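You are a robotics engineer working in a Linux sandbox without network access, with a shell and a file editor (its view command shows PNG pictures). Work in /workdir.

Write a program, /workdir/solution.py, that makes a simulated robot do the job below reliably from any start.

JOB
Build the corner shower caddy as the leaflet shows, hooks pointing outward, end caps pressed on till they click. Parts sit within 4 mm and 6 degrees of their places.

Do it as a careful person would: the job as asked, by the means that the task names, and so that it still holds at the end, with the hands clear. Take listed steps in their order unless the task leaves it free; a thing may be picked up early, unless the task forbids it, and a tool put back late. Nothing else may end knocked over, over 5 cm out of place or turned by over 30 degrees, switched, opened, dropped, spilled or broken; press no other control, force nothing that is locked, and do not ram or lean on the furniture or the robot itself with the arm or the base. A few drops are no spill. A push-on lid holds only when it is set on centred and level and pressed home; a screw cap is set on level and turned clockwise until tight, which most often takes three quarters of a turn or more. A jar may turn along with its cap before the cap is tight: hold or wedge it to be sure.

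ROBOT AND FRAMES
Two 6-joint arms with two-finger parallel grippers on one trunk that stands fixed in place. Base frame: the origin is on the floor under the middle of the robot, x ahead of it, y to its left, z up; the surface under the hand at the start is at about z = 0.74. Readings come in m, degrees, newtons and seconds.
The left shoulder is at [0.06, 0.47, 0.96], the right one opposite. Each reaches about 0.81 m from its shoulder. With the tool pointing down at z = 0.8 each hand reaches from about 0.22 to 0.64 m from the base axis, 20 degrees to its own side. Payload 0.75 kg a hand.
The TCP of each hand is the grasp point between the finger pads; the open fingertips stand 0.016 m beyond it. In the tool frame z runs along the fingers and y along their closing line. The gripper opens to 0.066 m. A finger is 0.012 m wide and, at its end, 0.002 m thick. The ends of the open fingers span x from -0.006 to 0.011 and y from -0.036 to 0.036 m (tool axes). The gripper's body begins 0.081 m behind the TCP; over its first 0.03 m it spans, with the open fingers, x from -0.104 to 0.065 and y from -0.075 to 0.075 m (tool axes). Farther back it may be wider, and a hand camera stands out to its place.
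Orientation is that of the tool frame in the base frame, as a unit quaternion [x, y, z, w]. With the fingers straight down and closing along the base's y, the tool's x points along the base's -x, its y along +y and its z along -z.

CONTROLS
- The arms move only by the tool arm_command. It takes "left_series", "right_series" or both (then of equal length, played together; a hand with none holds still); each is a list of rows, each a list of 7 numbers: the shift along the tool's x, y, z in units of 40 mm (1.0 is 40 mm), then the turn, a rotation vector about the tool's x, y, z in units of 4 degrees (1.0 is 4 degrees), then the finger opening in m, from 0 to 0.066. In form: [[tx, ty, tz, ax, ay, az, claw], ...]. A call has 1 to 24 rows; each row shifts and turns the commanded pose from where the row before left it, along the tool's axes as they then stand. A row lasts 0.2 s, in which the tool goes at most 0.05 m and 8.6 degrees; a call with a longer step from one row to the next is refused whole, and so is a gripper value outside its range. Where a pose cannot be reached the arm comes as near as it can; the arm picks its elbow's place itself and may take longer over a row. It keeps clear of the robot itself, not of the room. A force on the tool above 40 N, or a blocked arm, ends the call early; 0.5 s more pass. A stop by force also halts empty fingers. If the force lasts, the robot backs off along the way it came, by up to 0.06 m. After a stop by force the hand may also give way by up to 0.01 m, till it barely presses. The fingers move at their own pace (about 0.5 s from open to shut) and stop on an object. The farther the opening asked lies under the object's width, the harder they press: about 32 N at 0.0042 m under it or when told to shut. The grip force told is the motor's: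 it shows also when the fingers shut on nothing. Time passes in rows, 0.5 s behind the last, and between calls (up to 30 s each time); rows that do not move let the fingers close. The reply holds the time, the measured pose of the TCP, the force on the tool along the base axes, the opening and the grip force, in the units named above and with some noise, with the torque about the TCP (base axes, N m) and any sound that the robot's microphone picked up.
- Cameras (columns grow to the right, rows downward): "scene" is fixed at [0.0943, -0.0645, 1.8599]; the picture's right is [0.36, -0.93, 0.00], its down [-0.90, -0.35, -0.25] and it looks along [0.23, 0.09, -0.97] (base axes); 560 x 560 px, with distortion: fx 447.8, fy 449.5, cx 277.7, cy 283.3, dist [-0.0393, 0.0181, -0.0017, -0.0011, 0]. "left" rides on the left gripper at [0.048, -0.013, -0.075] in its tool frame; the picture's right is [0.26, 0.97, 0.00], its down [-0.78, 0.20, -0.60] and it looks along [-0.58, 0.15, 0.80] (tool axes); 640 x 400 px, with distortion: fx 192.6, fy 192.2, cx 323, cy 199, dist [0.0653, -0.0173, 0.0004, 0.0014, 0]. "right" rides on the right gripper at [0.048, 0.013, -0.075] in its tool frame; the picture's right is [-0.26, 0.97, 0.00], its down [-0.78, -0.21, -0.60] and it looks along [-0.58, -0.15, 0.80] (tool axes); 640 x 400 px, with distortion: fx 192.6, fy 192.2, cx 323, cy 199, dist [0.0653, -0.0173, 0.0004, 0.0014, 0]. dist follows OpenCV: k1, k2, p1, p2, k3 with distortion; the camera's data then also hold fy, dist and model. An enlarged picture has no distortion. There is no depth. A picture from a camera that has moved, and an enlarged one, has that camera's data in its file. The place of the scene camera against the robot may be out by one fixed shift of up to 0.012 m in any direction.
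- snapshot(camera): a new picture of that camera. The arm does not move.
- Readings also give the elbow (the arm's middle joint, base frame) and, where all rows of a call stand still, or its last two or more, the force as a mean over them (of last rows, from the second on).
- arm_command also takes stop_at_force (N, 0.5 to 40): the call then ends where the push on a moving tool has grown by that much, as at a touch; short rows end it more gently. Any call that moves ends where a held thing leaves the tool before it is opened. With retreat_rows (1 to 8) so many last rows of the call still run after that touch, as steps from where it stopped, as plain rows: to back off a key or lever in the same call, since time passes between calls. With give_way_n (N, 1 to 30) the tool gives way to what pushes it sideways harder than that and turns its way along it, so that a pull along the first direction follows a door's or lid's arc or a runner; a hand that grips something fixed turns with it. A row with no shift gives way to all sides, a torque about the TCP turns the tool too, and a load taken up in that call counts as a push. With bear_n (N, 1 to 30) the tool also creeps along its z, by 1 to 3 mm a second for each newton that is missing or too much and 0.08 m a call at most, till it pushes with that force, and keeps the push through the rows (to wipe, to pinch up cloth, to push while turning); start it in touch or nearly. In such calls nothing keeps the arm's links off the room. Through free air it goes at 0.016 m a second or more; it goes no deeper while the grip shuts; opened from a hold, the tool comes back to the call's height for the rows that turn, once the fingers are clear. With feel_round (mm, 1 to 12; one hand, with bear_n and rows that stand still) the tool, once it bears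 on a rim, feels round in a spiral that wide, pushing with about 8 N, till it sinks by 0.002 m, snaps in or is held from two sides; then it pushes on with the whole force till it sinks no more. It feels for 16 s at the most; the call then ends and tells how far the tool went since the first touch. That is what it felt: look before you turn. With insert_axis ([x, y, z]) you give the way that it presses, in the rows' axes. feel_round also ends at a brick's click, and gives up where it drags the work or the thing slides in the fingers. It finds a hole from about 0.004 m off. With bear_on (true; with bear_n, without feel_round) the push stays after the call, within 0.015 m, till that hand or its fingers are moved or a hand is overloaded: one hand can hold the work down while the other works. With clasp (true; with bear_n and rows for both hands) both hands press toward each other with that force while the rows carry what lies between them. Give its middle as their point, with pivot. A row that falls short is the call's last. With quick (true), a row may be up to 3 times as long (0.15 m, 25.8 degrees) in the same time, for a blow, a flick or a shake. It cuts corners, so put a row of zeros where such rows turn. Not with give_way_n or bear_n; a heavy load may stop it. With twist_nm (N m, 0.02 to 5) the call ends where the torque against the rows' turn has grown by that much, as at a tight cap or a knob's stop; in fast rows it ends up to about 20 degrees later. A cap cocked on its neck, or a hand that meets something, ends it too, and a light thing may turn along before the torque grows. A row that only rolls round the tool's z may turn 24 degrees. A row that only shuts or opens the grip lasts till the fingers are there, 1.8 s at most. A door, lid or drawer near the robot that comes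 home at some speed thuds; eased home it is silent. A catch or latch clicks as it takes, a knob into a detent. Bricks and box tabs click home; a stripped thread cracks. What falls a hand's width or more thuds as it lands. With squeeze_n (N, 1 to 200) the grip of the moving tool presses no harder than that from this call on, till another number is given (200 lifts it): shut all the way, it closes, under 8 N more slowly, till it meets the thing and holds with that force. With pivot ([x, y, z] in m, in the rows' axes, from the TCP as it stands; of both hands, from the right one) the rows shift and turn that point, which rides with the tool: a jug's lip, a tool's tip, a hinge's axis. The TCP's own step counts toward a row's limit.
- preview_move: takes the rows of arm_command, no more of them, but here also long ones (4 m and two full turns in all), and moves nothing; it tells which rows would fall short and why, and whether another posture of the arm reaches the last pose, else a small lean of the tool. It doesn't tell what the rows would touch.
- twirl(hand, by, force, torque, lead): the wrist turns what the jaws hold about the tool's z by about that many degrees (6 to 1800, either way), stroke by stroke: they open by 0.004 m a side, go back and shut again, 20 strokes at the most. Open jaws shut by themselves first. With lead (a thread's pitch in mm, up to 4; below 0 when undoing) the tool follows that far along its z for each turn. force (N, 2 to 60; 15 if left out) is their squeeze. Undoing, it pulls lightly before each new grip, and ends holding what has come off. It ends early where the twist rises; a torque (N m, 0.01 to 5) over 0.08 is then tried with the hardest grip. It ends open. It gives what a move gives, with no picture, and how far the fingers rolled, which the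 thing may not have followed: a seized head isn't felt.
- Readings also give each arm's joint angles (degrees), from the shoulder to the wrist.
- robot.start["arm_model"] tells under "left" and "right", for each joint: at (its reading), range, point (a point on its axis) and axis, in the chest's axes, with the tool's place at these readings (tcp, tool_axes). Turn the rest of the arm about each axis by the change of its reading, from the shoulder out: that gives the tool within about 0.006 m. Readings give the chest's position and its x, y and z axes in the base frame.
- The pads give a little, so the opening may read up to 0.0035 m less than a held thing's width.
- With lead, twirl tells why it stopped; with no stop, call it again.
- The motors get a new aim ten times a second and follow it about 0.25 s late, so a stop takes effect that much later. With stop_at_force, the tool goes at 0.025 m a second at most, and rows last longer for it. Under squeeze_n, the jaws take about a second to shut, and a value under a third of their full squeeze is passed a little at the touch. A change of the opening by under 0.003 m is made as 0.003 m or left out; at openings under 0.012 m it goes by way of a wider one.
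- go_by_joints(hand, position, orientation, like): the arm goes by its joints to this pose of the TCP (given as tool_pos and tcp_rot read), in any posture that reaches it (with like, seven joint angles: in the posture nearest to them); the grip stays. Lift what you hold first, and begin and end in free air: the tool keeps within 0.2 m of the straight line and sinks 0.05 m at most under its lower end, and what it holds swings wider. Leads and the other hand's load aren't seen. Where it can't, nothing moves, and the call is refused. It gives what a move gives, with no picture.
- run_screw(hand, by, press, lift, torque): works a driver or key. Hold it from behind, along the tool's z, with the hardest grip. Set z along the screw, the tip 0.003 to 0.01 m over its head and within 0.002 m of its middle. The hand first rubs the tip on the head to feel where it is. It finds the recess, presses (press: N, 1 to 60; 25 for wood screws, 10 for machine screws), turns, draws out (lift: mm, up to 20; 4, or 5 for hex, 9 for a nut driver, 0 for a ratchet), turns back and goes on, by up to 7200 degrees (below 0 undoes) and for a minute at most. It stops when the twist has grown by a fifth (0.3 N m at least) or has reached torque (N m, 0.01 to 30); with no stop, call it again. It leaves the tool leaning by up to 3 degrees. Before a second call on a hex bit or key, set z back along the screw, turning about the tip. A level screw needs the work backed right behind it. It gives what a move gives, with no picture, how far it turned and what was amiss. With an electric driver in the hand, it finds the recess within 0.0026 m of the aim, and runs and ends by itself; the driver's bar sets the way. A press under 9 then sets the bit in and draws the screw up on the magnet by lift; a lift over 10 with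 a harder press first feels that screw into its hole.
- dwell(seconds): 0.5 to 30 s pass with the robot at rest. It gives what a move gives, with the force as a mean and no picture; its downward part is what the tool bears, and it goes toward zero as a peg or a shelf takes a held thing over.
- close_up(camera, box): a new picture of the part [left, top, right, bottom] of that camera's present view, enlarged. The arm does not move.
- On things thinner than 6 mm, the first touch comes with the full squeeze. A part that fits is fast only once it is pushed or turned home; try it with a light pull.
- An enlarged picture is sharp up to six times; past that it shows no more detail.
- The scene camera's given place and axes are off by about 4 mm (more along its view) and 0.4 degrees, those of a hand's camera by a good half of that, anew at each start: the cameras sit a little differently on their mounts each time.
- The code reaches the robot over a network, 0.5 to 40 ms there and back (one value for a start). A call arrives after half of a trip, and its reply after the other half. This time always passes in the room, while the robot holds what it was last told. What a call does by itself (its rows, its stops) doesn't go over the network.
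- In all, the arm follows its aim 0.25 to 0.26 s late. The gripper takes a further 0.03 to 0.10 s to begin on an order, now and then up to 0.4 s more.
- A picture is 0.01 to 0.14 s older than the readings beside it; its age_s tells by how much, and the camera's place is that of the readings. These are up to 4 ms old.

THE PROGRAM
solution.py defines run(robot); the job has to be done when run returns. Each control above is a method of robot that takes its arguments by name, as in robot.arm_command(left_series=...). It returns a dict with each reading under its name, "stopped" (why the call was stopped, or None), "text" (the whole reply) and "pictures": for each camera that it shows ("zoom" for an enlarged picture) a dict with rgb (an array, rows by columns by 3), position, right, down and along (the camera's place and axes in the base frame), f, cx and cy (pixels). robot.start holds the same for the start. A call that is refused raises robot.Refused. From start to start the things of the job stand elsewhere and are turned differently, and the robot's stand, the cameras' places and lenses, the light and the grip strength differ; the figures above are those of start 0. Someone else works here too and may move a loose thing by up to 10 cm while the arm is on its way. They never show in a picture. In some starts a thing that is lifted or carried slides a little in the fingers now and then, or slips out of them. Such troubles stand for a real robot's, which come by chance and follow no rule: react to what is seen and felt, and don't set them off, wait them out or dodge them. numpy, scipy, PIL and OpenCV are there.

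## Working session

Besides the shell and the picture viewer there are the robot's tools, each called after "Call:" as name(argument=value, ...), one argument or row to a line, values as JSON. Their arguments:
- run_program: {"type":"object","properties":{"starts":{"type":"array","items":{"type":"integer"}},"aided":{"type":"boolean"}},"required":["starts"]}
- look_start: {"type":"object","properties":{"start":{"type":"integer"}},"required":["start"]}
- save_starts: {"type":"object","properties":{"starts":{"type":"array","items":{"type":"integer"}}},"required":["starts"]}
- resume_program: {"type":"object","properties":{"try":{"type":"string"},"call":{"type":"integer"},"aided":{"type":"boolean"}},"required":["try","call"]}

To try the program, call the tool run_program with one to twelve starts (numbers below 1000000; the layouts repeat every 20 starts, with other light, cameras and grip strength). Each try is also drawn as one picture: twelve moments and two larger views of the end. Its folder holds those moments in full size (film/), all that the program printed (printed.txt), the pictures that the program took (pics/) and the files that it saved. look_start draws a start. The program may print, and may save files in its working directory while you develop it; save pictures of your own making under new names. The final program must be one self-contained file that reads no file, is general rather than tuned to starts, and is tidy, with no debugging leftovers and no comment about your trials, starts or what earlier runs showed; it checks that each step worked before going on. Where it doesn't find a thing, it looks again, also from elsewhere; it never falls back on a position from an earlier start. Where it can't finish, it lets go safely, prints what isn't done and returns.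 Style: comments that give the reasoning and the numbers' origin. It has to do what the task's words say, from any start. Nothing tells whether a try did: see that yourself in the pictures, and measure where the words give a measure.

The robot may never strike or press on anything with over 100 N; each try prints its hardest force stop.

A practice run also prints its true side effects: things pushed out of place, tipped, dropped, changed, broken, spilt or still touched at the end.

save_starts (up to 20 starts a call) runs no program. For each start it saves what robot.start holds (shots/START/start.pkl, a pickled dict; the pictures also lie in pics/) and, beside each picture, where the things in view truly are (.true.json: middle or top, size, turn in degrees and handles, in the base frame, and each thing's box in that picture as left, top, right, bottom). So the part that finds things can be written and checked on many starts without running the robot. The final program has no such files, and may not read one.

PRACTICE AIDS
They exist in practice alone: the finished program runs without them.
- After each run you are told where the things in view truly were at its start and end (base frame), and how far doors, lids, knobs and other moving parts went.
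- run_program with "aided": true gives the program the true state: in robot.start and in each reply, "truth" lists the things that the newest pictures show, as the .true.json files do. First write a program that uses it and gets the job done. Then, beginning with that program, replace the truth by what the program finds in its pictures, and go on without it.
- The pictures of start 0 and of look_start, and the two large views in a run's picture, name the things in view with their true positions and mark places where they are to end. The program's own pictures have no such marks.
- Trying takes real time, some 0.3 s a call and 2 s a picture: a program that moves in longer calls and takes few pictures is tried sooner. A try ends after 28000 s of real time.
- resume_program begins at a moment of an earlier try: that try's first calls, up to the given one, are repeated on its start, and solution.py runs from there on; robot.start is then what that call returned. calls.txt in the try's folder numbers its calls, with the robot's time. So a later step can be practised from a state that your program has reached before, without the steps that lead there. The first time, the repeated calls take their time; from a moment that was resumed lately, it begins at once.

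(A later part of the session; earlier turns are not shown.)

```bash
cd /workdir && python3 - <<'E'
p='dev/s3_vision.py';s=open(p).read()
s=s.replace('''    def search(self, sights''','''    def pin(self, sight, within):
        """Take it that the bodies show within so many millimetres of where the view now has them.
        Whatever error the hand may have, they then share it."""
        lines = Lines(*sight, spacing=8.0)
        if len(lines.points):
            J = lines.motion(self).mean(0) / lines.scale
            gain = self.cov @ J.T
            self.cov -= gain @ np.linalg.solve(J @ gain + within ** 2 * np.eye(2), gain.T)

    def search(self, sights''')
open(p,'w').write(s)
p='dev/s5_world.py';s=open(p).read()
s=s.replace('''            thing.put(None, T, spread(9, 0.2, 0.1, 8))
''','''            thing.put(None, T, spread(80, 0.2, 0.1, 8))
            self.estimate.pin((view, group), 7)
''')
s=s.replace("thing.loosen(spread(2, 0, 0, 2))\n                agreement","thing.loosen(spread(4, 0, 0, 3))\n                agreement")
open(p,'w').write(s)
E
(python3 /tmp/tfind.py 020_start0 020_start2 & python3 /tmp/tfind.py 020_start1 020_start4; wait); for r in 0 1 2 4; do grep -h -B1 -A1 CONFIRM /tmp/re/020_start$r/log.txt | grep -E "match|truth" | grep -v "drip pan" | sed 's/  */ /g; s/match//; s/ tilt.*//'| cut -c1-80 | tr '\n' ';'; echo;echo; done
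```

```text
 3 2  ['soap pan'] [0.35 0.33 0.38 0.4 0.4 0.38]; 3 2  ['soap pan'] [0.32 0.33 0.33 0.32 0.39 0.37]; 4 3  ['soap pan'] [0.36 0.33 0.37 0.33 0.36 0.33]; 4 4  ['soap pan'] [0.37 0.39 0.34 0.38 0.39 0.38]; 11 8  ['hook shelf'] [0.55 0.56 0.55 0.55 0.56 0.56]; 11 8 truth hook shelf [ 23.68 -288.3 0.01] yaw -0.83; 12 10  ['base'] [0.81]; 12 10 truth base [-15.19 -7.16 -0. ] yaw -0.79; 14 13  ['brush pot'] [0.27 0.31 0.3 0.3 0.31 0.28]; 21 16  ['hook shelf'] [0.42 0.51 0.48 0.47 0.51 0.5 ]; 21 18  ['hook shelf'] [0.5 0.51 0.51 0.51 0.47 0.51]; 22 18  ['soap pan'] [0.89]; 22 18 truth soap pan [-19.19 -1.6 -0.08] yaw -4.01; 23 20  ['drain grid'] [0.27 0.37 0.43 0.38 0.43 0.38];

 3 1  ['hook shelf'] [0.98]; 3 1 truth hook shelf [ 6.85 -3.55 0.02] yaw -0.9; 8 6  ['soap shelf'] [0.85]; 8 6 truth soap shelf [ 1.56 -5.05 0.06] yaw -0.15; 13 10  ['base'] [0.89]; 13 10 truth base [ 1.4 -6.43 0.07] yaw -0.41; 14 11  ['soap'] [0.26 0.35 0.39 0.42 0.38 0.36]; 15 12  ['soap'] [0.28 0.32 0.34 0.42 0.36 0.38]; 22 14  ['soap pan'] [0.87]; 22 14 truth soap pan [ 4.01 -5.2 -0.1 ] yaw -0.43; 26 16  ['brush pot'] [0.87]; 26 16 truth brush pot [-0.14 -5.31 -0.08] yaw -0.0; 29 17  ['rack'] [0.79 0.79 0.79 0.79 0.79 0.79]; 32 18  ['board', 'hook'] [0.86]; 35 20  ['drain grid'] [0.85]; 35 20 truth drain grid [ 3.96 -3.68 0.5 ] yaw -0.12;

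 3 21  ['hook shelf'] [0.98]; 3 21 truth hook shelf [ 2.96 10.79 0.01] yaw 1.15; 8 25  ['soap shelf'] [0.86]; 8 25 truth soap shelf [3.52 1.29 0.02] yaw -0.02; 13 30  ['base'] [0.89]; 13 30 truth base [ 5.02 -1.93 0.17] yaw 0.13; 14 31  ['soap'] [0.6 0.84]; 14 32 truth soap [ 6.25 -0.56 0.13] yaw -0.2; 15 33  ['drain grid'] [0.4 0.4 0.38 0.39 0.39 0.4 ]; 22 34  ['soap pan'] [0.92]; 22 34 truth soap pan [ 6.25 -2.25 -0.09] yaw -0.54;

 3 21  ['hook shelf'] [0.97]; 3 21 truth hook shelf [ 0.93 11.53 0.01] yaw 1.23; 7 23  ['soap shelf'] [0.85]; 7 23 truth soap shelf [ 2.63 -2.88 0.04] yaw 0.38; 8 25  ['base'] [0.75 0.75 0.75 0.75 0.75 0.75]; 8 25 truth base [ 2.68 -3.97 0.03] yaw -0.27; 11 26  ['soap'] [0.86]; 11 26 truth soap [ 2.02 -1.01 0.12] yaw -0.11; 12 28  ['drain grid'] [0.78 0.78 0.78 0.78 0.78 0.78]; 12 28 truth drain grid [ 3.65 -3.06 0.26] yaw 0.06; 19 29  ['soap pan'] [0.81]; 19 29 truth soap pan [ 4.03 -3. -0.04] yaw 0.05; 21 35  ['board', 'hook'] [0.37 0.35 0.34 0.34 0.34 0.37]; 21 37  ['board', 'hook'] [0.27 0.32 0.33 0.32 0.33 0.33]; 24 38  ['drain grid'] [0.84]; 24 38 truth drain grid [ 4.46 -6.05 0.51] yaw 0.01; 27 40  ['rack'] [0.66 0.66 0.66 0.66 0.66 0.66]; 30 41  ['brush pot'] [0.93]; 30 41 truth brush pot [ 4.18 -2.6 0.04] yaw 0.0; 31 43  ['board', 'hook'] [0.85];
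```

```bash
cd /workdir && python3 - <<'E'
p='dev/s1_geom.py';s=open(p).read()
s=s.replace("from scipy.spatial import cKDTree","from scipy.spatial import ConvexHull, cKDTree")
open(p,'w').write(s)

p='dev/s4_arm.py';s=open(p).read()
s=s.replace('''        self.sent, self.wish = self.hand.anchor, self.q
        self.trim, self.heading = np.zeros(6), np.zeros(6)
        self.opening = WIDE_OPEN
''','''        self.sent, self.wish, self.trim, self.heading = self.hand.anchor, self.q, np.zeros(6), np.zeros(6)
        self.opening = WIDE_OPEN

    def halted(self, why):
        """After a stop, or a row that fell short, the robot aims at where it has got to."""
        self.sent, self.wish, self.trim, self.heading = self.hand.anchor, self.q, np.zeros(6), np.zeros(6)
        return Mishap(f"the {self.side} arm {why}")
''')
s=s.replace('''                # After a stop the robot aims at where it has got to.
                self.sent, self.wish = self.hand.anchor, self.q
                self.trim, self.heading = np.zeros(6), np.zeros(6)
                raise Mishap(f"the {self.side} arm was stopped: {self.reply['stopped']}")
''','''                raise self.halted(self.reply["stopped"])
            if self.held and self.width < EMPTY:
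                raise Mishap(f"the {self.held.name} has left the fingers")
''')
s=s.replace("WIDE_OPEN = 66.0\n","WIDE_OPEN, EMPTY = 66.0, 0.8  # mm; a tray's wall, the thinnest thing held, reads about 2\n")
open(p,'w').write(s)

p='dev/s5_world.py';s=open(p).read()
s=s.replace('''        self.known = self.fitted = False
        self.loosen(np.zeros(6))
''','''        self.likenesses = [turn("z", angle) for angle in range(0, 360, period or 15)]
        self.known = self.fallen = False
        self.loosen(np.zeros(6))

    def rests(self):
        """The ways it can lie on a level top, lowest first: on each face of its hull that its middle is over."""
        planes = ConvexHull(np.concatenate([solid.vertices for solid in self.solids])).equations
        middle, found = self.cloud.mean(0), []
        heights = -planes @ np.r_[middle, 1]
        for height, down in sorted(zip(heights, planes[:, :3]), key=lambda face: face[0]):
            new = all(apply(turned, down) @ rest[2, :3] > -0.8 for rest in found for turned in self.likenesses)
            if new and np.all(planes @ np.r_[middle + height * down, 1] < 1e-5):
                R = Rotation.align_vectors([-UP], [down])[0].as_matrix()
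                found.append(pose(height * UP - R @ middle, R))
        return found
''')
a=s.index("    def agreement(self");b=s.index("    def match(self")
s=s[:a]+'''    def agreement(self, views, *groups):
        """The share of a group's edges that is borne out; for several groups, the mean over those in view."""
        found, count = np.transpose([(share @ count, count.sum())
                                     for share, count in (self.support(views, group) for group in groups if group)])
        return np.average(found / (count + 4), weights=np.clip(count / 60, 0.01, 1))

'''+s[b:]
s=s.replace("def match(self, views, wanted, judged, reaches=(5, 2.5, 1.2), enough=0.8):","def match(self, views, wanted, *judged, reaches=(5, 2.5, 1.2), enough=0.78):")
s=s.replace("self.agreement(views, judged)","self.agreement(views, *judged)").replace("[t.name for t in judged][:2]","[t.name for t in judged[0]][:2]")
a=s.index("    def guesses(self");b=s.index("    def age(self")
s=s[:a]+'''    def guesses(self, thing, view):
        """Patches on the table with the thing's colour and outline, and for each the poses that would suit it."""
        contrast, free = self.contrast(view)
        weight = np.array([0.5, 1, 1])  # brightness changes with the light, hue much less
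        wanted = (tone(0.9 * np.array(thing.solids[0].colour)) - tone(TABLE_COLOUR)) * weight
        likeness = np.clip(1.2 - length(contrast * weight - wanted) ** 2 / (0.7 * wanted @ wanted), 0, 1)
        near, found = self.well_seen(view, PLAN), []
        for rest in thing.rests() if thing.fallen else [np.eye(4)]:
            plan = self.plan_view(view, likeness * free, np.median(apply(rest, thing.cloud)[:, 2]))
            for T in (turn("z", yaw) @ rest for yaw in range(0, 360 if tilt_of(rest) > 1 else thing.period or 1, 12)):
                shape = stencil(apply(T, thing.cloud)).astype(np.float32)
                border = cv2.dilate(shape, np.ones((7, 7))) - shape
                response = cv2.filter2D(plan, -1, shape / shape.sum() - 0.7 * border / border.sum(),
                                        borderType=cv2.BORDER_CONSTANT)
                peaks = near & (response > 0.25) & (response == cv2.dilate(response, np.ones((15, 15))))
                found += [(value, pose(point) @ T) for value, point in zip(response[peaks], PLAN[peaks])]
        found.sort(key=lambda guess: -guess[0])
        patches = []
        for T in (T for value, T in found if value > 0.5 * found[0][0]):
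            patch = next((patch for patch in patches if length(T[:3, 3] - patch[0][:3, 3]) < 0.05), None)
            if patch is None:
                patches.append([T])
            elif len(patch) < 5 and all(deviation(thing, T, other)[2:].max() > 35 for other in patch):
                patch.append(T)
        dev.note('  guesses', thing.name, found and found[0][0], [(p[0][:2, 3], [round(yaw_of(T)) for T in p]) for p in patches[:3]])  #D
        return patches[:3]

    def group(self, thing):
        """A thing and all that stands on it."""
        return [other for other in self.things if other.rides_on(thing)]

    def lose(self, thing, fallen=False):
        """A thing is not where it should be. That is still the first place to look for it."""
        thing.put(None, thing.T, np.zeros(6))
        thing.fallen |= fallen
        self.leads.append((thing, thing.T[:3, 3]))
        for member in self.group(thing):
            member.known = False

    def find(self, thing, arm, view):
        """Look for a thing anywhere in this wide view, and make sure of it in a close-up.
        What looks right but is partly hidden is noted as a lead for a later look."""
        start, group = self.estimate.save(), self.group(thing)
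        for patch in self.guesses(thing, view):
            fits = []
            for T in patch:
                thing.put(None, T, spread(80, 0.2, 0.1, 8))
                self.estimate.pin((view, group), 7)
                fits.append((self.match([view], group, group, reaches=(7, 4), enough=0.6), self.estimate.save()))
                self.estimate.restore(start)
            fits = [state for agreement, state in sorted(fits, key=lambda fit: -fit[0]) if agreement > 0.45]
            if fits and self.confirm(thing, arm, view, fits):
                for member in group:
                    member.known = True
                return
            self.estimate.restore(start)

    def confirm(self, thing, arm, view, fits):
        self.estimate.restore(fits[0])
        group = self.group(thing)
        cloud = np.concatenate([apply(member.T, member.cloud[::3]) for member in group])
        pixels = view.pixels(apply(inv(view.T), cloud))
        columns, rows = pixels[view.inside(pixels)].astype(int).T
        if np.sum(~outline(view, [arm.fingers])[rows, columns]) < 0.95 * len(cloud):
            dev.note('   try lead', thing.name, thing.T[:2, 3])  #D
            self.leads.append((thing, thing.T[:3, 3]))
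            return False
        near, results = self.close_up(arm, cloud, 16), []
        for state in fits:
            self.estimate.restore(state)
            thing.loosen(spread(4, 0, 0, 3))
            results.append((self.match([near], self.known() + group, group), self.estimate.save()))
            if results[-1][0] > 0.75:
                break
        agreement, state = max(results, key=lambda result: result[0])
        self.estimate.restore(state)
        dev.note('   CONFIRM', thing.name, agreement, thing.T[:3, 3], round(tilt_of(thing.T)))  #D
        dev.show([near], self.known() + group, self, 'find')  #D
        # Look-alikes reach 0.58. The legs, which are sorted out later, hide a third of their rack.
        return agreement > (0.55 if thing is self.rack else 0.66)

    def locate(self, arm):
        """Take a wide picture and work out from the known things where the hand truly is."""
        view, landmarks = self.photo(arm), self.standing()
        self.age()
        start = self.estimate.save()
        if landmarks and self.match([view], landmarks, landmarks, reaches=(7, 4, 2), enough=0.7) < 0.45:
            self.estimate.restore(start)
        return view

    def inspect(self, thing, arms, more=np.zeros((0, 3)), others=()):
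        """Take close looks at a thing, and at some more points, from these hands, and fit all that
        shows. The thing counts as much as all the given others. Returns the views."""
        views = [self.close_up(arm, np.r_[apply(thing.T, thing.cloud[::5]), more]) for arm in arms]
        self.age()
        dev.snap(self, 'look', (views, thing))  #D
        self.match(views, self.known(), [thing], [other for other in others if other is not thing], enough=0.72)
        return views

'''+s[b:]
s=s.replace('''def footprint(points, margin):''','''def stencil(points):
    """The cells inside the outline round these points, in a patch that has the origin in its middle."""
    cells = np.round(points[:, 1::-1] / CELL).astype(np.int32)
    reach = np.abs(cells).max() + 4
    return cv2.fillConvexPoly(np.zeros((2 * reach + 1,) * 2, np.uint8), cv2.convexHull(cells + reach), 1)


def footprint(points, margin):''')
s=s.replace('''def aimed(point''','''def deviation(thing, T, goal):
    """How far a thing at T is from a goal: sideways and up or down in mm, and its lean and turn in degrees."""
    error = inv(goal) @ T
    return np.abs([length(error[:2, 3]) / MM, error[2, 3] / MM, tilt_of(error),
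                   wrap(yaw_of(error), thing.period) if thing.period else 0.0])


def aimed(point''',1)
s=s.replace("np.arange(0.15, 0.85, CELL), np.arange(-0.72, 0.72, CELL)","np.arange(0.15, 0.8, CELL), np.arange(-0.68, 0.68, CELL)")
a=s.index("    def scan(self");b=s.index("    def survey(self")
s=s[:a]+'''    def scan(self, point):
        """Look round a point for whatever is missing, and note where the table shows."""
        arm, view = self.glance(np.r_[point[:2], TABLE_Z])
        for thing in self.missing():
            # The seat in the base could be taken for the drip pan itself.
            if self.base.known or thing is not self.drip_pan:
                self.find(thing, arm, view)
        contrast, free = self.contrast(view)
        plain = free & (np.abs(contrast[..., 0]) < 0.3) & (length(contrast[..., 1:]) < 0.06)
        self.table |= (self.plan_view(view, plain, 0) > 0.7) & self.well_seen(view, PLAN)
        dev.show([view], self.known(), self, 'survey')  #D

    def missing(self):
        return [thing for thing in self.things if not thing.known and not thing.parent
                and (thing.fallen or thing not in self.legs)]

    def seek(self):
        """Follow the leads, then go over the whole table from there outwards, till nothing is missing."""
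        stops = [np.array([x, y, TABLE_Z]) for x in (0.3, 0.42, 0.55) for y in (0.48, 0.27, 0.06, -0.06, -0.27, -0.48)]
        first, followed = self.leads[0][1] if self.leads else stops[0], []
        while self.missing():
            leads = [point for thing, point in self.leads
                     if not thing.known and all(length(point - done) > 0.03 for done in followed)]
            if not leads and not stops:
                raise Mishap("cannot find the " + ", ".join(thing.name for thing in self.missing()))
            stops.sort(key=lambda stop: length(stop - first))
            followed.append(leads[0] if leads else stops.pop(0))
            self.scan(followed[-1])
        self.leads.clear()

'''+s[b:]
s=s.replace("self.bare, self.leads","self.table, self.leads")
s=s.replace("((0.54, 0.32), (0.52, 0.02), (0.36, 0.15), (0.38, 0.45))","((0.5, 0.31), (0.52, 0.02), (0.35, 0.15), (0.35, 0.45))")
s=s.replace('''        self.seek()
        self.sort_legs()
''','''        self.seek()
        self.sort_legs()
        for thing in self.things:
            self.table |= footprint(apply(thing.T, thing.cloud), 8)
''')
s=s.replace("self.match([view], [leg], [leg], (4, 2), 0.0)","self.match([view], [leg], [leg], reaches=(4, 2), enough=0.0)")
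s=s.rstrip('\n')+'''
        # Sag and friction leave the hand up to 15 mm off.
        if length(arm.miss(T, PINCH[:3, 3])) > 30:
            raise arm.halted("did not get there")
'''
open(p,'w').write(s)
E
grep -h "width" runs/01[3789]_start3/log.txt | grep -v hover | awk '{printf "%s/%s ", $4,$5}'; echo; grep -h "CHECK" runs/01[3789]_start3/log.txt | cut -c10-90; grep -h "look" runs/01[3789]_start3/log.txt | grep -v pick | sed 's/  */ /g' | cut -d' ' -f4- | tr '\n' ';' | cut -c1-2500
```

```text
38.9/40 44.8/46 54.9/56 54.9/56 2.8/3.1 54.9/56 18.5/20 18.8/20 18.5/20 2.5/3.1 21.0/22 21.0/22 12.9/14 12.9/14 18.5/20 18.8/20 18.5/20 2.5/3.1 20.7/22 20.7/22 20.7/22 20.7/22 54.9/56 49.3/51 
  CHECK base [ 2.78 -0.    0.04  0.69]
  CHECK drip pan 0.81 [ 0.29 -0.43  1.    0.86]
  CHECK long leg 0.93 [0.59 0.05 0.06 0.  ]
  CHECK long leg 0.93 [0.53 0.03 0.13 0.  ]
  CHECK long leg 0.91 [ 0.56 -0.12  0.21  0.  ]
  CHECK hook shelf 0.91 [0.42 0.37 0.15 0.09]
  CHECK hook 0.94 [1.37 0.11 3.91 0.77]
  CHECK hook 0.9 [1.51 0.26 4.11 0.71]
  CHECK hook 0.92 [1.53 0.27 4.09 0.58]
  CHECK short leg 0.92 [0.66 0.38 0.22 0.  ]
  CHECK short leg 0.92 [0.36 0.41 0.27 0.  ]
  CHECK short leg 0.93 [0.74 0.2  0.16 0.  ]
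  CHECK soap shelf 0.82 [0.73 0.61 0.14 0.11]
  CHECK end cap 0.83 [2.84 0.81 7.03 0.  ]
  CHECK end cap 0.96 [0.41 0.68 0.2  0.  ]
  CHECK end cap 0.98 [0.16 0.59 0.28 0.  ]
  CHECK end cap 0.95 [1.04 0.31 0.39 0.  ]
  CHECK soap pan 0.84 [ 0.63 -0.05  0.27  0.09]
  CHECK brush pot 0.93 [ 1.03 -0.64  0.2   0.  ]
```

```bash
cd /workdir && grep -h "hover" runs/01[3789]_start3/log.txt | sed 's/  */ /g; s/grip.*//' | cut -d' ' -f5- | tr '\n' ';' | cut -c1-3000; echo; grep -h -E "press|TEXT" runs/01[89]_start3/log.txt | sed 's/  */ /g' | cut -c1-120 | tail -22
```

```text
8.15 21.18 2.01 0.25] ;0.28 0.43 0.24] ;3.16 18.32 1.13 0. ] ;1.08 -0.61 0.12 0. ] ;0.25 0.12 0. ] ;2.09 19.86 1.4 0. ] ;0.12 0.6 0. ] ;0.8 -0.21 0.16 0. ] ;3.04 24.07 0.21 0. ] ;0.72 -0.1 0.26 0. ] ;6.63 20.08 1.8 1.17] ;0.15 -5.62 1.64 0.01] ;0.37 -0.88 1.71 0. ] ;0.47 -3.12 2.07 0.14] ;0.54 -1.34 0.58 0.34] ;3.95 20.09 2.18 1.1 ] ;5.71 -2.39 5.22 0.44] ;0.6 1.81 0.07] ;1.97 -0.18 0.93 0.28] ;1.38 1.56 0.21] ;1.82 -0.1 1.11 0.07] ;0.77 0.07 0.02] ;0.5 0.18 0.23] ;2.6 13.47 2.34 1.25] ;1.63 18.37 0.42 0.13] ;1.13 0.17 0.06] ;4.46 18.29 1.97 0.67] ;0.39 18.71 0.07 0.41] ;0.86 -0.16 0.15 0.22] ;5.56 19.19 2.38 0.11] ;0.22 18.86 0.39 0.11] ;0.32 0.08 0.28] ;0.89 18.63 0.32 0. ] ;0.67 0.07 0. ] ;3.11 17.21 1.01 0. ] ;0.53 -0.19 0.32 0. ] ;0.77 21.16 0.61 0. ] ;0.44 0.16 0. ] ;3.29 14.8 1.38 1.19] ;0.17 -0.56 0.04 0.05] ;4.12 15.89 0.56 0. ] ;0.83 -1.05 0.34 0. ] ;4.9 16.53 0.39 0. ] ;0.62 -1.22 0.21 0. ] ;9.79 0.33 0. ] ;0.45 -2.41 1.25 0. ] ;4.52 15.17 0.96 0. ] ;0.25 0.19 0. ] ;4.82 21.33 1.58 0.64] ;0.2 0.14 0.03] ;2.6 12.65 0.69 0. ] ;0.43 -0.56 0.36 0. ] ;

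558 245 press 6 [ 0.44 0.11 -0.22] [-0.2, -1.4, 11.7]
559 249 press 10 [-0.42 -0.54 -0.41] [-5.4, -8.1, 12.6]
560 252 TEXT ['heard: snap']
560 252 press 14 [-1.82 0.41 -1.62] [0.6, -2.0, 17.9]
561 256 press 18 [-2.15 0.45 -2.39] [9.4, 7.2, 25.3]
562 259 press 22 [-2.82 0.43 -4.25] [2.9, -2.0, 25.4]
563 262 press 26 [-3.28 0.53 -5.2 ] [6.1, 0.1, 30.2]
564 265 press 30 [-3.95 0.4 -5.97] [0.4, -6.3, 31.1]
565 268 press 34 [-4.91 -0.04 -6.35] [-2.4, -10.8, 33.9]
557 42 press 6 [-0.68 0.19 -0.04] [0.9, -1.0, 10.5]
558 46 press 10 [-1.35 0.27 -0.3 ] [1.1, -0.8, 16.2]
559 49 TEXT ['heard: snap']
559 49 press 14 [-2.34 0.36 -2.07] [-5.2, -9.0, 16.1]
599 120 press 6 [-0.47 0.24 -0.51] [-1.2, -1.0, 13.0]
600 124 press 10 [-0.97 -0.12 -0.93] [1.3, 2.9, 16.9]
601 127 TEXT ['heard: snap']
601 127 press 14 [ 1. -1.78 -2.52] [-2.0, 0.7, 20.6]
632 179 press 6 [-2.09 0.89 0.04] [-3.3, -5.3, 8.4]
633 182 press 10 [-4. 1.33 -0.66] [-0.4, -1.5, 15.8]
634 185 TEXT ['heard: snap']
634 185 press 14 [-6.62 2.73 -1.42] [-0.7, -4.5, 20.2]
```

```bash
cd /workdir && python3 - <<'E'
p='dev/s5_world.py';s=open(p).read()
s=s.replace('''    def rests(self):''','''    def loosen(self, sigma):
        """A thing's doubt is given along the room's axes, however it lies."""
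        R = np.kron(np.eye(2), self.T[:3, :3])
        self.estimate.cov[self.slot, self.slot] += R.T @ np.diag(sigma ** 2 + 1e-12) @ R

    def rests(self):''')
s=s.replace('''            followed.append(leads[0] if leads else stops.pop(0))
            self.scan(followed[-1])''','''            followed.append(leads[0] if leads else stops.pop(0))
            # A little chance keeps a second search from taking the same pictures as the first.
            self.scan(followed[-1] + self.estimate.random.uniform(-0.015, 0.015, 3))''')
open(p,'w').write(s)

p='dev/s6_task.py';s=open(p).read()
a=s.index("def holds(thing):");b=s.index("def overlap(")
s=s[:a]+'''def holds(thing):
    """Tilts of 50 degrees and more serve to stand a thing up that has fallen on its side."""
    name, found = thing.name, []

    def add(x, y, tips, heading, width, opening, best_tilt, cost=0.0, tilts=range(0, 61, 10)):
        found.extend(Hold(x, y, tips, heading, tilt, width, opening, cost + ((tilt - best_tilt) / 20) ** 2)
                     for tilt in tilts)

    if name in ("base", "hook shelf", "soap shelf"):
        # By a straight wall, 80 mm from the corner, where that passes nearest to the tray's centre
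        # of mass. A base that stands far off can also be taken nearer to its front.
        for side in (1, -1):
            wall = shift(0, TRAY_CORNER) @ turn("z", 45 * side) @ shift(-side * TRAY_WALL / 2)
            for along in (80, 125) if name == "base" else (80,):
                x, y, _ = apply(wall, [0, -along * MM, 0]) / MM
                tips = TRAY_FLOOR + 2 + (BASE_FEET if name == "base" else 0)
                add(x, y, tips, 90 + 45 * side, TRAY_WALL, 18, 20, (along - 80) / 15)
    elif name.endswith("leg"):
        add(0, 0, thing.height - SPIGOT - 32, 0, 20, 36, 30, tilts=range(10, 71, 10))
    elif name == "end cap":
        add(0, 0, 14, 0, 22, 36, 25)
    elif name == "hook":
        add(0, -3.7, 2, 90, 14, 28, 10, tilts=range(-30, 61, 10))
        for side in (1, -1):
            add(0, -3.7, 2, 90 - 90 * side, 22, 36, 10, tilts=range(0, 41, 10))
            add(-2 * side, -3.7, 1.5, 90 - 90 * side, 22, 36, 10, tilts=(45, 50, 60))
    elif name == "brush pot":
        add(0, 0, 45, 0, 51, WIDE_OPEN, 25)
    elif name == "drain grid":
        # By the ends of a fin. The farther off the middle, the more room is left beside the pot.
        for fin in (4.7, 14.2, 23.6):
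            add(-fin, 0, 14, 0, 46, 58, 25, fin / 10)
    elif name == "soap":
        for back in (0, 8, 16):
            add(-back, 0, 3.5, 0, 40, 54, 25, back / 10)
    else:
        add(0, 0, 9, 0, 56, WIDE_OPEN, 20)
    return found


# For pressing: the fingertips, 8 mm apart, straddle the round top of a cap, which is 33 mm high.
ON_CAP = [Hold(-9 * np.sin(tilt * DEG), 0, 32 - tilt / 10, 0, tilt, 3, 8, (tilt / 10) ** 2) for tilt in range(0, 41, 5)]


'''+s[b:]
s=s.replace("likenesses(thing)","thing.likenesses")
s=s.replace('''        self.thing = None

    @property
    def T(self):
        return self.on.thing.T @ self.local if self.on else self.local
''','''        self.thing, self.clicked = None, False

    @property
    def T(self):
        return self.on.thing.T @ self.local if self.on else self.local

    @property
    def done(self):
        return self.thing is not None and (self.clicked or self.thing.name != "end cap")
''')
s=s.replace('''        self.bench = bench

    @staticmethod''','''        self.bench = bench
        self.setbacks = 0  # mishaps since the job last got on

    @staticmethod''')
a=s.index("    def choose(self");b=s.index("    def stand_by(")
s=s[:a]+'''    def choose(self, thing, start, goal, arms, options=None):
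        """The best arm, hold and turn for taking a thing from one pose to another, if there is any.
        After mishaps, chance has a say, so that the same thing is not tried over and over."""
        obstacles, own = self.bench.obstacles(without=thing), cKDTree(thing.cloud)
        least, best = np.inf, None
        for hold in sorted(options or holds(thing), key=lambda hold: hold.cost):
            if own.query(apply(hold.tool, HAND_CLOUD))[0].min() < 7 * MM:
                continue
            for arm in arms:
                cost, turned = self.best_turn(arm, thing, start, hold.tool, hold.opening, obstacles)
                cost += hold.cost + 2 * max(0, self.setbacks - 1) * self.bench.estimate.random.random()
                if cost < least:
                    cost += self.best_turn(arm, thing, goal, hold.tool, hold.width + 5, obstacles)[0]
                if cost < least:
                    least, best = cost, (arm, hold, turned)
        dev.note(' choose', thing.name, least, best and (best[0].side, best[1].text))  #D
        return best

'''+s[b:]
a=s.index("    def pick(self");b=s.index("        dev.note('  at grasp'")
s=s[:a]+'''    def approach(self, thing, arm, hold, turned):
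        """Look closely at a thing from just above it, and bring the open fingers to it. Returns their goal."""
        bench, was = self.bench, thing.T
        T = was @ turned @ hold.tool
        bench.travel(arm, lifted(T, overlap(thing, T) + 22), hold.opening)
        for doubt in (spread(1.5, 0.2, 0.2, 1.5), spread(5, 2, 3, 4)):
            thing.loosen(doubt)
            views = bench.inspect(thing, [arm])
            dev.look(bench, views, thing, 'pick')  #D
            if bench.agreement(views, [thing]) > 0.62:
                break
        else:
            moved_with_holder = thing.parent in bench.holders and bench.agreement(views, bench.group(thing.parent)) < 0.4
            bench.lose(thing.parent if moved_with_holder else thing)
        if not thing.known or length(thing.T[:3, 3] - was[:3, 3]) > 0.02:
            raise Mishap(f"the {thing.name} is not where it was")
        T = thing.T @ turned @ hold.tool
        arm.settle(lifted(T, overlap(thing, T) + 6), PINCH[:3, 3], 1.2)
        for height in np.linspace(overlap(thing, T) + 6, 0, 2 + int(overlap(thing, T) / 16))[1:]:
            arm.slide(lifted(T, height))
            if arm.miss(T, PINCH[:3, 3])[2] > height + 4.5:
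                raise Mishap(f"the fingers met something on their way to the {thing.name}")
        return T

    def pick(self, thing, arm, hold, turned):
        T = self.approach(thing, arm, hold, turned)
'''+s[b:]
a=s.index("        for attempt in range(7):");b=s.index("    def press(self")
s=s[:a]+'''        caddy, height, blind = bench.group(bench.base) if place.on else [], hanging + 3, 0
        for attempt in range(8):
            seat = apply(place.T, thing.cloud[thing.cloud[:, 2] < 0.01])
            views = bench.inspect(thing, bench.arms if caddy else [arm], seat, caddy)
            dev.look(bench, views, thing, 'hover')  #D
            if caddy and min(bench.agreement(views, [thing]), bench.agreement(views, caddy)) < 0.5:
                # Either the thing has slid in the fingers, or the caddy has been pushed.
                blind += 1
                if blind > 2:
                    break
                arm.grip.loosen(2.5 * blind * IN_GRIP)
                bench.base.loosen(blind * spread(4, 0, 0, 2))
                continue
            over = lifted(place.T @ turned, height)
            off = deviation(thing, thing.T, over)
            dev.note('  hover', off, 'grip', to_vector(inv(PINCH) @ arm.grip.anchor @ arm.grip.offset) / spread(1, 1, 1, 1), 'width', arm.width)  #D
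            if np.any(off > [0.9, 2, 1, 0.7]):
                arm.settle(arm.tool_for(over), arm.load_point, 0.8 if caddy else 3, fresh=not attempt)
            height = place.depth + 3
            if not caddy or np.all(off < [2, 3, 2, 1.5]):
                # A cap stops 2 mm short, on its catch.
                if self.lower(arm, place.T @ turned, height, place.drop or -2) < place.drop + 3.5:
                    return
                arm.settle(arm.tool_for(over), arm.load_point, fresh=False)
            arm.grip.loosen(IN_GRIP / 2)
        raise Mishap(f"the {thing.name} does not go in")

'''+s[b:]
s=s.replace('''        for force in forces:
            arm.follow([arm.joints_for(shift(*-stray) @ start) + force * give] * 2)
''','''        for force in forces:
            if arm.snaps or length(arm.miss(start, PINCH[:3, 3])) > 8:
                break
            try:
                arm.follow([arm.joints_for(shift(*-stray) @ start) + force * give] * 2)
            except Mishap:
                break  # the robot's own force limit; the fingers have to open before the hand rises
''')
s=s.replace('''  #D
            if arm.snaps or length(arm.miss(start, PINCH[:3, 3])) > 8:
                break

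''','''  #D

''')
a=s.index("    def spots(self");
s=s[:a]+'''    def spots(self, thing, arm, rest):
        """Poses on the free table for a thing that rests this way, the handiest for this arm first."""
        table = cv2.morphologyEx(self.bench.table.astype(np.uint8), cv2.MORPH_CLOSE, np.ones((5, 5)))
        taken = cv2.erode(table, np.ones((7, 7)), borderValue=0) == 0  # 12 mm from the edge
        for other in self.bench.standing():
            if other is not thing:
                taken |= footprint(apply(other.T, other.cloud), 8 + other.height / 4)
        found, forbidden = [], self.in_the_way()
        for yaw in range(0, 360 if tilt_of(rest) > 1 else thing.period or 1, 30):
            # The fingers need 20 mm on each long side.
            shape = stencil(apply(turn("z", yaw) @ rest, np.r_[thing.cloud + [0, 0.02, 0], thing.cloud - [0, 0.02, 0]]))
            free = (cv2.dilate(taken.astype(np.uint8), shape) == 0) & ~forbidden
            for point in PLAN[::2, ::2][free[::2, ::2]]:
                # At half reach and askew to the arm, a thing can be taken with the hand at any tilt.
                cost = (length(point - thing.T[:3, 3]) + 2 * abs(length((point - arm.shoulder)[:2]) - 0.4)
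                        + abs(abs(wrap(yaw - arm.bearing(point), 180)) - 55) / 400)
                found.append((cost, point, yaw))
        chosen = []
        for _, point, yaw in sorted(found, key=lambda spot: spot[0]):
            if len(chosen) < 10 and all(length(point - p) > 0.04 or abs(yaw - y) > 50 for p, y in chosen):
                chosen.append((point, yaw))
        return [pose(point) @ turn("z", yaw) @ rest for point, yaw in chosen]

    def set_down(self, arm, T):
        thing = arm.held
        self.deliver(arm, Place([thing], None, T, 1))
        self.let_go(arm)
        thing.put(None, T, spread(3, 0.2, 0.1, 4))

    def put_aside(self, thing, goal):
        """Move a thing to a free spot from which it can later be taken to its goal."""
        bench = self.bench
        dev.note('ASIDE', thing.name)  #D
        for rest in thing.rests() if tilt_of(thing.T) > 30 else [np.eye(4)]:
            for arm in sorted(bench.arms, key=lambda arm: length(arm.shoulder - thing.T[:3, 3])):
                for T in self.spots(thing, arm, rest):
                    plan = self.choose(thing, thing.T, T, [arm])
                    if plan and (goal is None or self.choose(thing, T, goal, bench.arms)):
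                        dev.note('  spot', T[:3, 3], yaw_of(T))  #D
                        bench.retire(bench.other(arm))
                        self.pick(thing, *plan)
                        return self.set_down(arm, T)
        raise Mishap(f"there is no way to take the {thing.name} where it has to go")

    def unload(self, arm):
        """Set down what the hand holds, wherever and however that can be done."""
        thing, obstacles = arm.held, self.bench.obstacles()
        self.bench.retire(self.bench.other(arm))
        for rest in (pose(-thing.cloud[:, 2].min() * UP), *thing.rests()):
            for T in self.spots(thing, arm, rest):
                if self.best_turn(arm, thing, T, inv(thing.T) @ arm.hand.T, arm.width + 4, obstacles)[0] < np.inf:
                    return self.set_down(arm, T)
        raise Mishap(f"there is no room to set the {thing.name} down")

    def draw_base(self):
        """The arms cannot work on the base where it stands. It is too heavy to lift by its rim, so the
        small parts are cleared away and it is slid along the table, as far as one hold allows."""
        bench, base = self.bench, self.bench.base
        for thing in (bench.pot, bench.soap, bench.grid, bench.soap_pan, bench.drip_pan):
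            if (self.in_the_way() & footprint(thing.T[None, :3, 3], 0)).any():
                return self.put_aside(thing, None)
        dev.note('BASE')  #D
        for share in (1, 0.7, 0.4):
            goal = between(base.T, self.site.T, share)
            plan = self.choose(base, base.T, goal, bench.arms)
            if plan:
                break
        else:
            raise Mishap("there is no way to hold the base")
        arm = plan[0]
        self.stand_by(bench.other(arm), self.site.T[:3, 3])
        self.pick(base, *plan)
        T = arm.tool_for(goal)
        T[2, 3] = arm.hand.T[2, 3]
        arm.slide(T, 10)
        for _ in range(2):
            arm.follow(np.linspace(arm.wish, arm.wish + 0.8 * (arm.joints_for(T) - arm.q), 4)[1:])
        self.let_go(arm)
        base.put(None, flat(base.T), spread(6, 0.2, 0.1, 4))
        self.check_base()
        dev.note('  CHECK base', deviation(base, base.T, self.site.T))  #D

    def check_base(self):
        """See where the base has got to, with all that stands on it. Returns the views."""
        bench, base = self.bench, self.bench.base
        caddy = bench.group(base)
        views = bench.inspect(base, bench.arms, np.concatenate([apply(thing.T, thing.cloud) for thing in caddy]), caddy)
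        dev.look(bench, views, base, 'check')  #D
        if bench.agreement(views, caddy) < 0.5:
            if len(caddy) == 1:
                bench.lose(base)
            raise Mishap("the base is not where it should be")
        if np.all(deviation(base, base.T, self.site.T) < [15, 3, 3, 6]):
            self.site.thing = base
        return views

    def fit(self, place):
        """Fetch a thing for this place, and set it in."""
        bench = self.bench
        dev.note('FIT', place.things[0].name)  #D
        arm = next((arm for arm in bench.arms if arm.held), None)
        if not arm:
            loose = [thing for thing in place.things if all(thing is not other.thing for other in self.places)]
            thing = min(loose, key=lambda thing: (not thing.fallen, length(thing.T[:3, 3] - place.T[:3, 3])))
            plan = self.choose(thing, thing.T, lifted(place.T, place.drop), bench.arms)
            if not plan:
                return self.put_aside(thing, lifted(place.T, place.drop))
            arm = plan[0]
            self.stand_by(bench.other(arm), place.T[:3, 3])
            self.pick(thing, *plan)
            arm.slide(lifted(arm.hand.T, 25), 6)
        thing, arm.snaps = arm.held, 0
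        self.stand_by(bench.other(arm), place.T[:3, 3])
        self.deliver(arm, place)
        if thing in bench.caps:
            self.press(arm, range(6, 23, 4))  # at more than that, the pads slide down the cap
        place.thing, place.clicked = thing, arm.snaps > 0
        self.let_go(arm)
        self.check(place)

    def click(self, place):
        """Press on the top of a cap that has not yet clicked."""
        dev.note('CLICK')  #D
        plan = self.choose(place.thing, place.thing.T, place.thing.T, self.bench.arms, ON_CAP)
        if plan:
            arm = plan[0]
            self.stand_by(self.bench.other(arm), place.T[:3, 3])
            arm.snaps = 0
            self.approach(place.thing, *plan)
            self.press(arm, range(8, 41, 4))
            place.clicked = arm.snaps > 0
            arm.relax()
            arm.slide(lifted(arm.hand.T, 25))
            self.check(place)
        if not place.clicked:
            raise Mishap("an end cap does not click")

    def check(self, place):
        """See that a thing sits right. Hooks lean by 4 degrees of themselves."""
        bench, thing = self.bench, place.thing
        seated = min((place.T @ turned for turned in thing.likenesses), key=lambda T: abs(yaw_of(inv(T) @ thing.T)))
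        bench.base.loosen(spread(1, 0, 0, 0.5))
        for doubt in (spread(1, 2, 1.5, 2), spread(4, 8, 6, 6)):
            thing.put(bench.base, seated, doubt)
            views = bench.inspect(thing, bench.arms, others=bench.group(bench.base))
            dev.look(bench, views, thing, 'check')  #D
            if bench.agreement(views, [thing]) > 0.58:
                break
        else:
            bench.lose(thing)
        dev.note('  CHECK', thing.name, deviation(thing, thing.T, place.T))  #D
        if not thing.known or np.any(deviation(thing, thing.T, place.T) > [3, 3, 5.3, 5]):
            place.thing = None
            raise Mishap(f"the {thing.name} does not sit right")

    def review(self):
        """Look the caddy over from both sides, and look closer at what seems to have left its place."""
        bench = self.bench
        dev.note('REVIEW')  #D
        filled = [place for place in self.places if place.thing and place.on.thing]
        for arm in sorted(bench.arms, key=lambda arm: length(arm.hand.T[:2, 3] - bench.base.T[:2, 3])):
            self.stand_by(arm, np.mean([thing.T[:3, 3] for thing in bench.group(bench.base)], 0) + 0.03 * UP)
        bench.base.loosen(spread(3, 0, 0, 1.5) * (1 + self.setbacks) ** 1.5)
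        views = self.check_base()
        for place in filled:
            share, count = bench.support(views, [place.thing])
            dev.note('   review', place.thing.name, share, count)  #D
            if count[0] > 30 and share[0] < 0.5:
                self.check(place)

    def recover(self):
        """After a mishap: back off, see what the hands still hold, and find what has gone astray."""
        bench = self.bench
        for arm in bench.arms:
            if arm.held and arm.width < EMPTY:
                bench.lose(arm.held)
                arm.held = None
            elif arm.held is bench.base:
                self.let_go(arm)
                bench.lose(bench.base)
            if arm.hand.T[2, 3] < 1.05:
                arm.slide(lifted(arm.hand.T, 30))
            # A thing that is due gets a second go as it is held, before it is gripped afresh.
            if arm.held and not (self.site.thing and arm.held in self.due().things and self.setbacks % 3):
                self.unload(arm)
        bench.seek()
        if self.site.thing and not any(arm.held for arm in bench.arms):
            self.review()

    def due(self):
        return next((place for place in self.places if not place.done), None)

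    def step(self):
        """Do the next thing that is to be done. Returns whether that was the last."""
        place = self.due()
        dev.snap(self.bench, 'step', self)  #D
        if self.site.local is None:
            self.bench.survey()
            self.choose_site()
        elif not self.site.thing:
            self.draw_base()
        elif not place:
            self.review()
        elif place.thing:
            self.click(place)
        else:
            self.fit(place)
        return not place

    def build(self):
        """Work on till the job is done, or till eight mishaps in a row have not let it get on."""
        upset, most = False, 0
        while self.setbacks < 8:
            try:
                if upset:
                    self.recover()
                    upset = False
                if self.step():
                    return
            except Mishap as mishap:
                print("Mishap:", mishap)
                dev.note('MISHAP', mishap)  #D
                upset = True
                self.setbacks += 1
                dev.snap(self.bench, 'mishap', self)  #D
            done = sum(place.done for place in [self.site, *self.places])
            if done > most:
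                most, self.setbacks = done, 0

    def leave(self):
        """Set down whatever is still held, take the hands clear, and say how things stand."""
        for arm in sorted(self.bench.arms, key=lambda arm: not arm.held):
            try:
                if arm.held and arm.width > EMPTY:
                    self.let_go(arm) if arm.held is self.bench.base else self.unload(arm)
                arm.held = None
                self.bench.retire(arm)
            except Mishap as mishap:
                print("Mishap:", mishap)
        undone = [place.things[0].name for place in self.places if not place.done]
        print("Not done: " + ", ".join(undone) if undone else "The caddy is built.")


def run(robot):
    fitter = Fitter(Bench(robot))
    fitter.build()
    fitter.leave()
'''
s=s.replace("self.site = Place([bench.base], None, np.eye(4))","self.site = Place([bench.base], None, None)")
open(p,'w').write(s)
p='dev/s5_world.py';s=open(p).read()
s=s.replace("def lose(self, thing, fallen=False):","def lose(self, thing):").replace("thing.fallen |= fallen","thing.fallen = thing not in (*self.holders, self.base)")
open(p,'w').write(s)
p='dev/wrapper.py';s=open(p).read()
s=s.replace("bench,fitter=m.dev.unsnap(path,R);fitter.build()","""bench,fitter=m.dev.unsnap(path,R)
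            if os.path.exists('/workdir/dev/hook.py'): exec(open('/workdir/dev/hook.py').read(),dict(m.__dict__,bench=bench,fitter=fitter,m=m))
            elif 'mishap' in path:
                try: fitter.recover()
                except m.Mishap as e: m.dev.note('MISHAP in first recover',e);fitter.recover()
            fitter.build();fitter.leave()""").replace("m.dev.open('.');","m.dev.open('.');m.print=lambda *a:m.dev.note('PRINT',*a) if a[0]!='Mishap:' else 0;")
open(p,'w').write(s)
p='dev/why.py';s=open(p).read();open(p,'w').write(s.replace("likenesses(thing)","thing.likenesses"))
E
cat > /tmp/a.py <<'E'
exec(open('/workdir/dev/why.py').read())
import time
for run in ('020_start1','020_start2','020_start4'):
    b,f=last(run);f.setbacks=0
    for sh in (1,.7,.4): f.choose(b.base,b.base.T,between(b.base.T,f.site.T,sh),b.arms)
for t in b.things[:11]+b.caps[:1]+b.long_legs[:1]+b.short_legs[:1]:
    t0=time.time();r=t.rests();print(t.name,[(tuple(-x[2,:3].round(2)),round(apply(x,t.cloud.mean(0))[2]*1e3)) for x in r],round(time.time()-t0,2))
E
OMP_NUM_THREADS=1 python3 /tmp/a.py | sed 's/-0\.0,/0,/g; s/0\.0,/0,/g'
```

```text
  0    1  choose base 8.54 ('right', (87, 1, 135, 20))
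  0    1  choose base 8.07 ('right', (87, 1, 135, 20))
  0    1  choose base 7.36 ('right', (55, 32, 135, 30))
  0    2  choose base 8.89 ('right', (87, 1, 135, 20))
  0    2  choose base 8.58 ('right', (87, 1, 135, 20))
  0    2  choose base 8.56 ('right', (87, 1, 135, 20))
  0    2  choose base 9.5 ('right', (87, 1, 135, 20))
  0    3  choose base 8.8 ('right', (87, 1, 135, 20))
  0    3  choose base 8.54 ('right', (87, 1, 135, 20))
hook shelf [((0, 0, -1.0), 5), ((0, 0, 1.0), 15), ((0.71, 0.71, -0.0), 78), ((-0.71, 0.71, -0.0), 78), ((0, -1.0, -0.0), 79), ((0.68, -0.74, -0.0), 99), ((-0.68, -0.74, -0.0), 99)] 0.0
soap shelf [((0, 0, -1.0), 5), ((0, 0, 1.0), 15), ((0.07, -1.0, -0.0), 72), ((0.71, 0.71, -0.0), 76), ((-0.71, 0.71, -0.0), 76)] 0.0
base [((0, 0, -1.0), 5), ((0, 0, 1.0), 19), ((0.07, -1.0, -0.0), 72), ((0.71, 0.71, -0.0), 76), ((-0.71, 0.71, -0.0), 76)] 0.0
soap pan [((0, 0, -1.0), 6), ((0, 0, 1.0), 14), ((0, 1.0, -0.06), 27), ((-1.0, 0, -0.06), 42)] 0.0
drip pan [((0, 0, -1.0), 7), ((0, 0, 1.0), 15), ((0, 1.0, -0.05), 27), ((1.0, 0, -0.05), 54)] 0.0
brush pot [((0.08, 1.0, -0.05), 24), ((0, 0, -1.0), 31), ((0, 0, 1.0), 39)] 0.01
soap [((0, 0, 1.0), 10), ((0, 0, -1.0), 10), ((0, 1.0, -0.0), 20), ((1.0, 0, -0.0), 31)] 0.01
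drain grid [((0, 0, -1.0), 12), ((0, 0, 1.0), 13), ((0, 1.0, -0.0), 23), ((-1.0, 0, -0.0), 35)] 0.0
board [((0, 0, -1.0), 8), ((0, -0.44, 0.9), 26), ((0, 0.97, 0.24), 48), ((0, -1.0, -0.0), 56), ((-1.0, 0, -0.0), 71), ((1.0, 0, -0.0), 71)] 0.0
rack [((0, 0, -1.0), 5), ((0, 0, 1.0), 5), ((0, 1.0, -0.0), 24), ((1.0, 0, -0.0), 146)] 0.0
hook [((-1.0, 0, -0.06), 6), ((1.0, 0, -0.06), 6), ((0, 0.8, -0.6), 14), ((0, -0.84, 0.54), 14), ((0, 0, -1.0), 20)] 0.0
end cap [((0.11, 0.99, -0.04), 11), ((0, 0, -1.0), 16), ((0.01, 0.13, 0.99), 17)] 0.03
long leg [((0.11, 0.99, -0.0), 10), ((0, 0, -1.0), 58), ((0, 0, 1.0), 66)] 0.02
short leg [((0.11, 0.99, -0.0), 10), ((0, 0, -1.0), 43), ((0, 0, 1.0), 51)] 0.02
```

```bash
cd /workdir && python3 - <<'E'
p='dev/s5_world.py';s=open(p).read()
s=s.replace('''        """The ways it can lie on a level top, lowest first: on each face of its hull that its middle is over."""''','''        """Upright, and the ways it may lie when it has toppled: low, on a face of its hull that its middle is over."""''')
s=s.replace('''        middle, found = self.cloud.mean(0), []
''','''        middle, found = self.cloud.mean(0), [pose(-self.cloud[:, 2].min() * UP)]
''')
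s=s.replace("if new and np.all(planes","if new and height < 0.04 and down[2] < 0.9 and np.all(planes")
open(p,'w').write(s)
p='dev/s6_task.py';s=open(p).read()
s=s.replace("for rest in (pose(-thing.cloud[:, 2].min() * UP), *thing.rests()):","for rest in thing.rests():")
open(p,'w').write(s)
E
python3 build.py; (while true; do free -m | awk 'NR==2{print $3}' >> /tmp/mem.txt; uptime | sed 's/.*average//' >> /tmp/mem.txt; sleep 60; done >/dev/null 2>&1 &)
```

```text
(no output)
```

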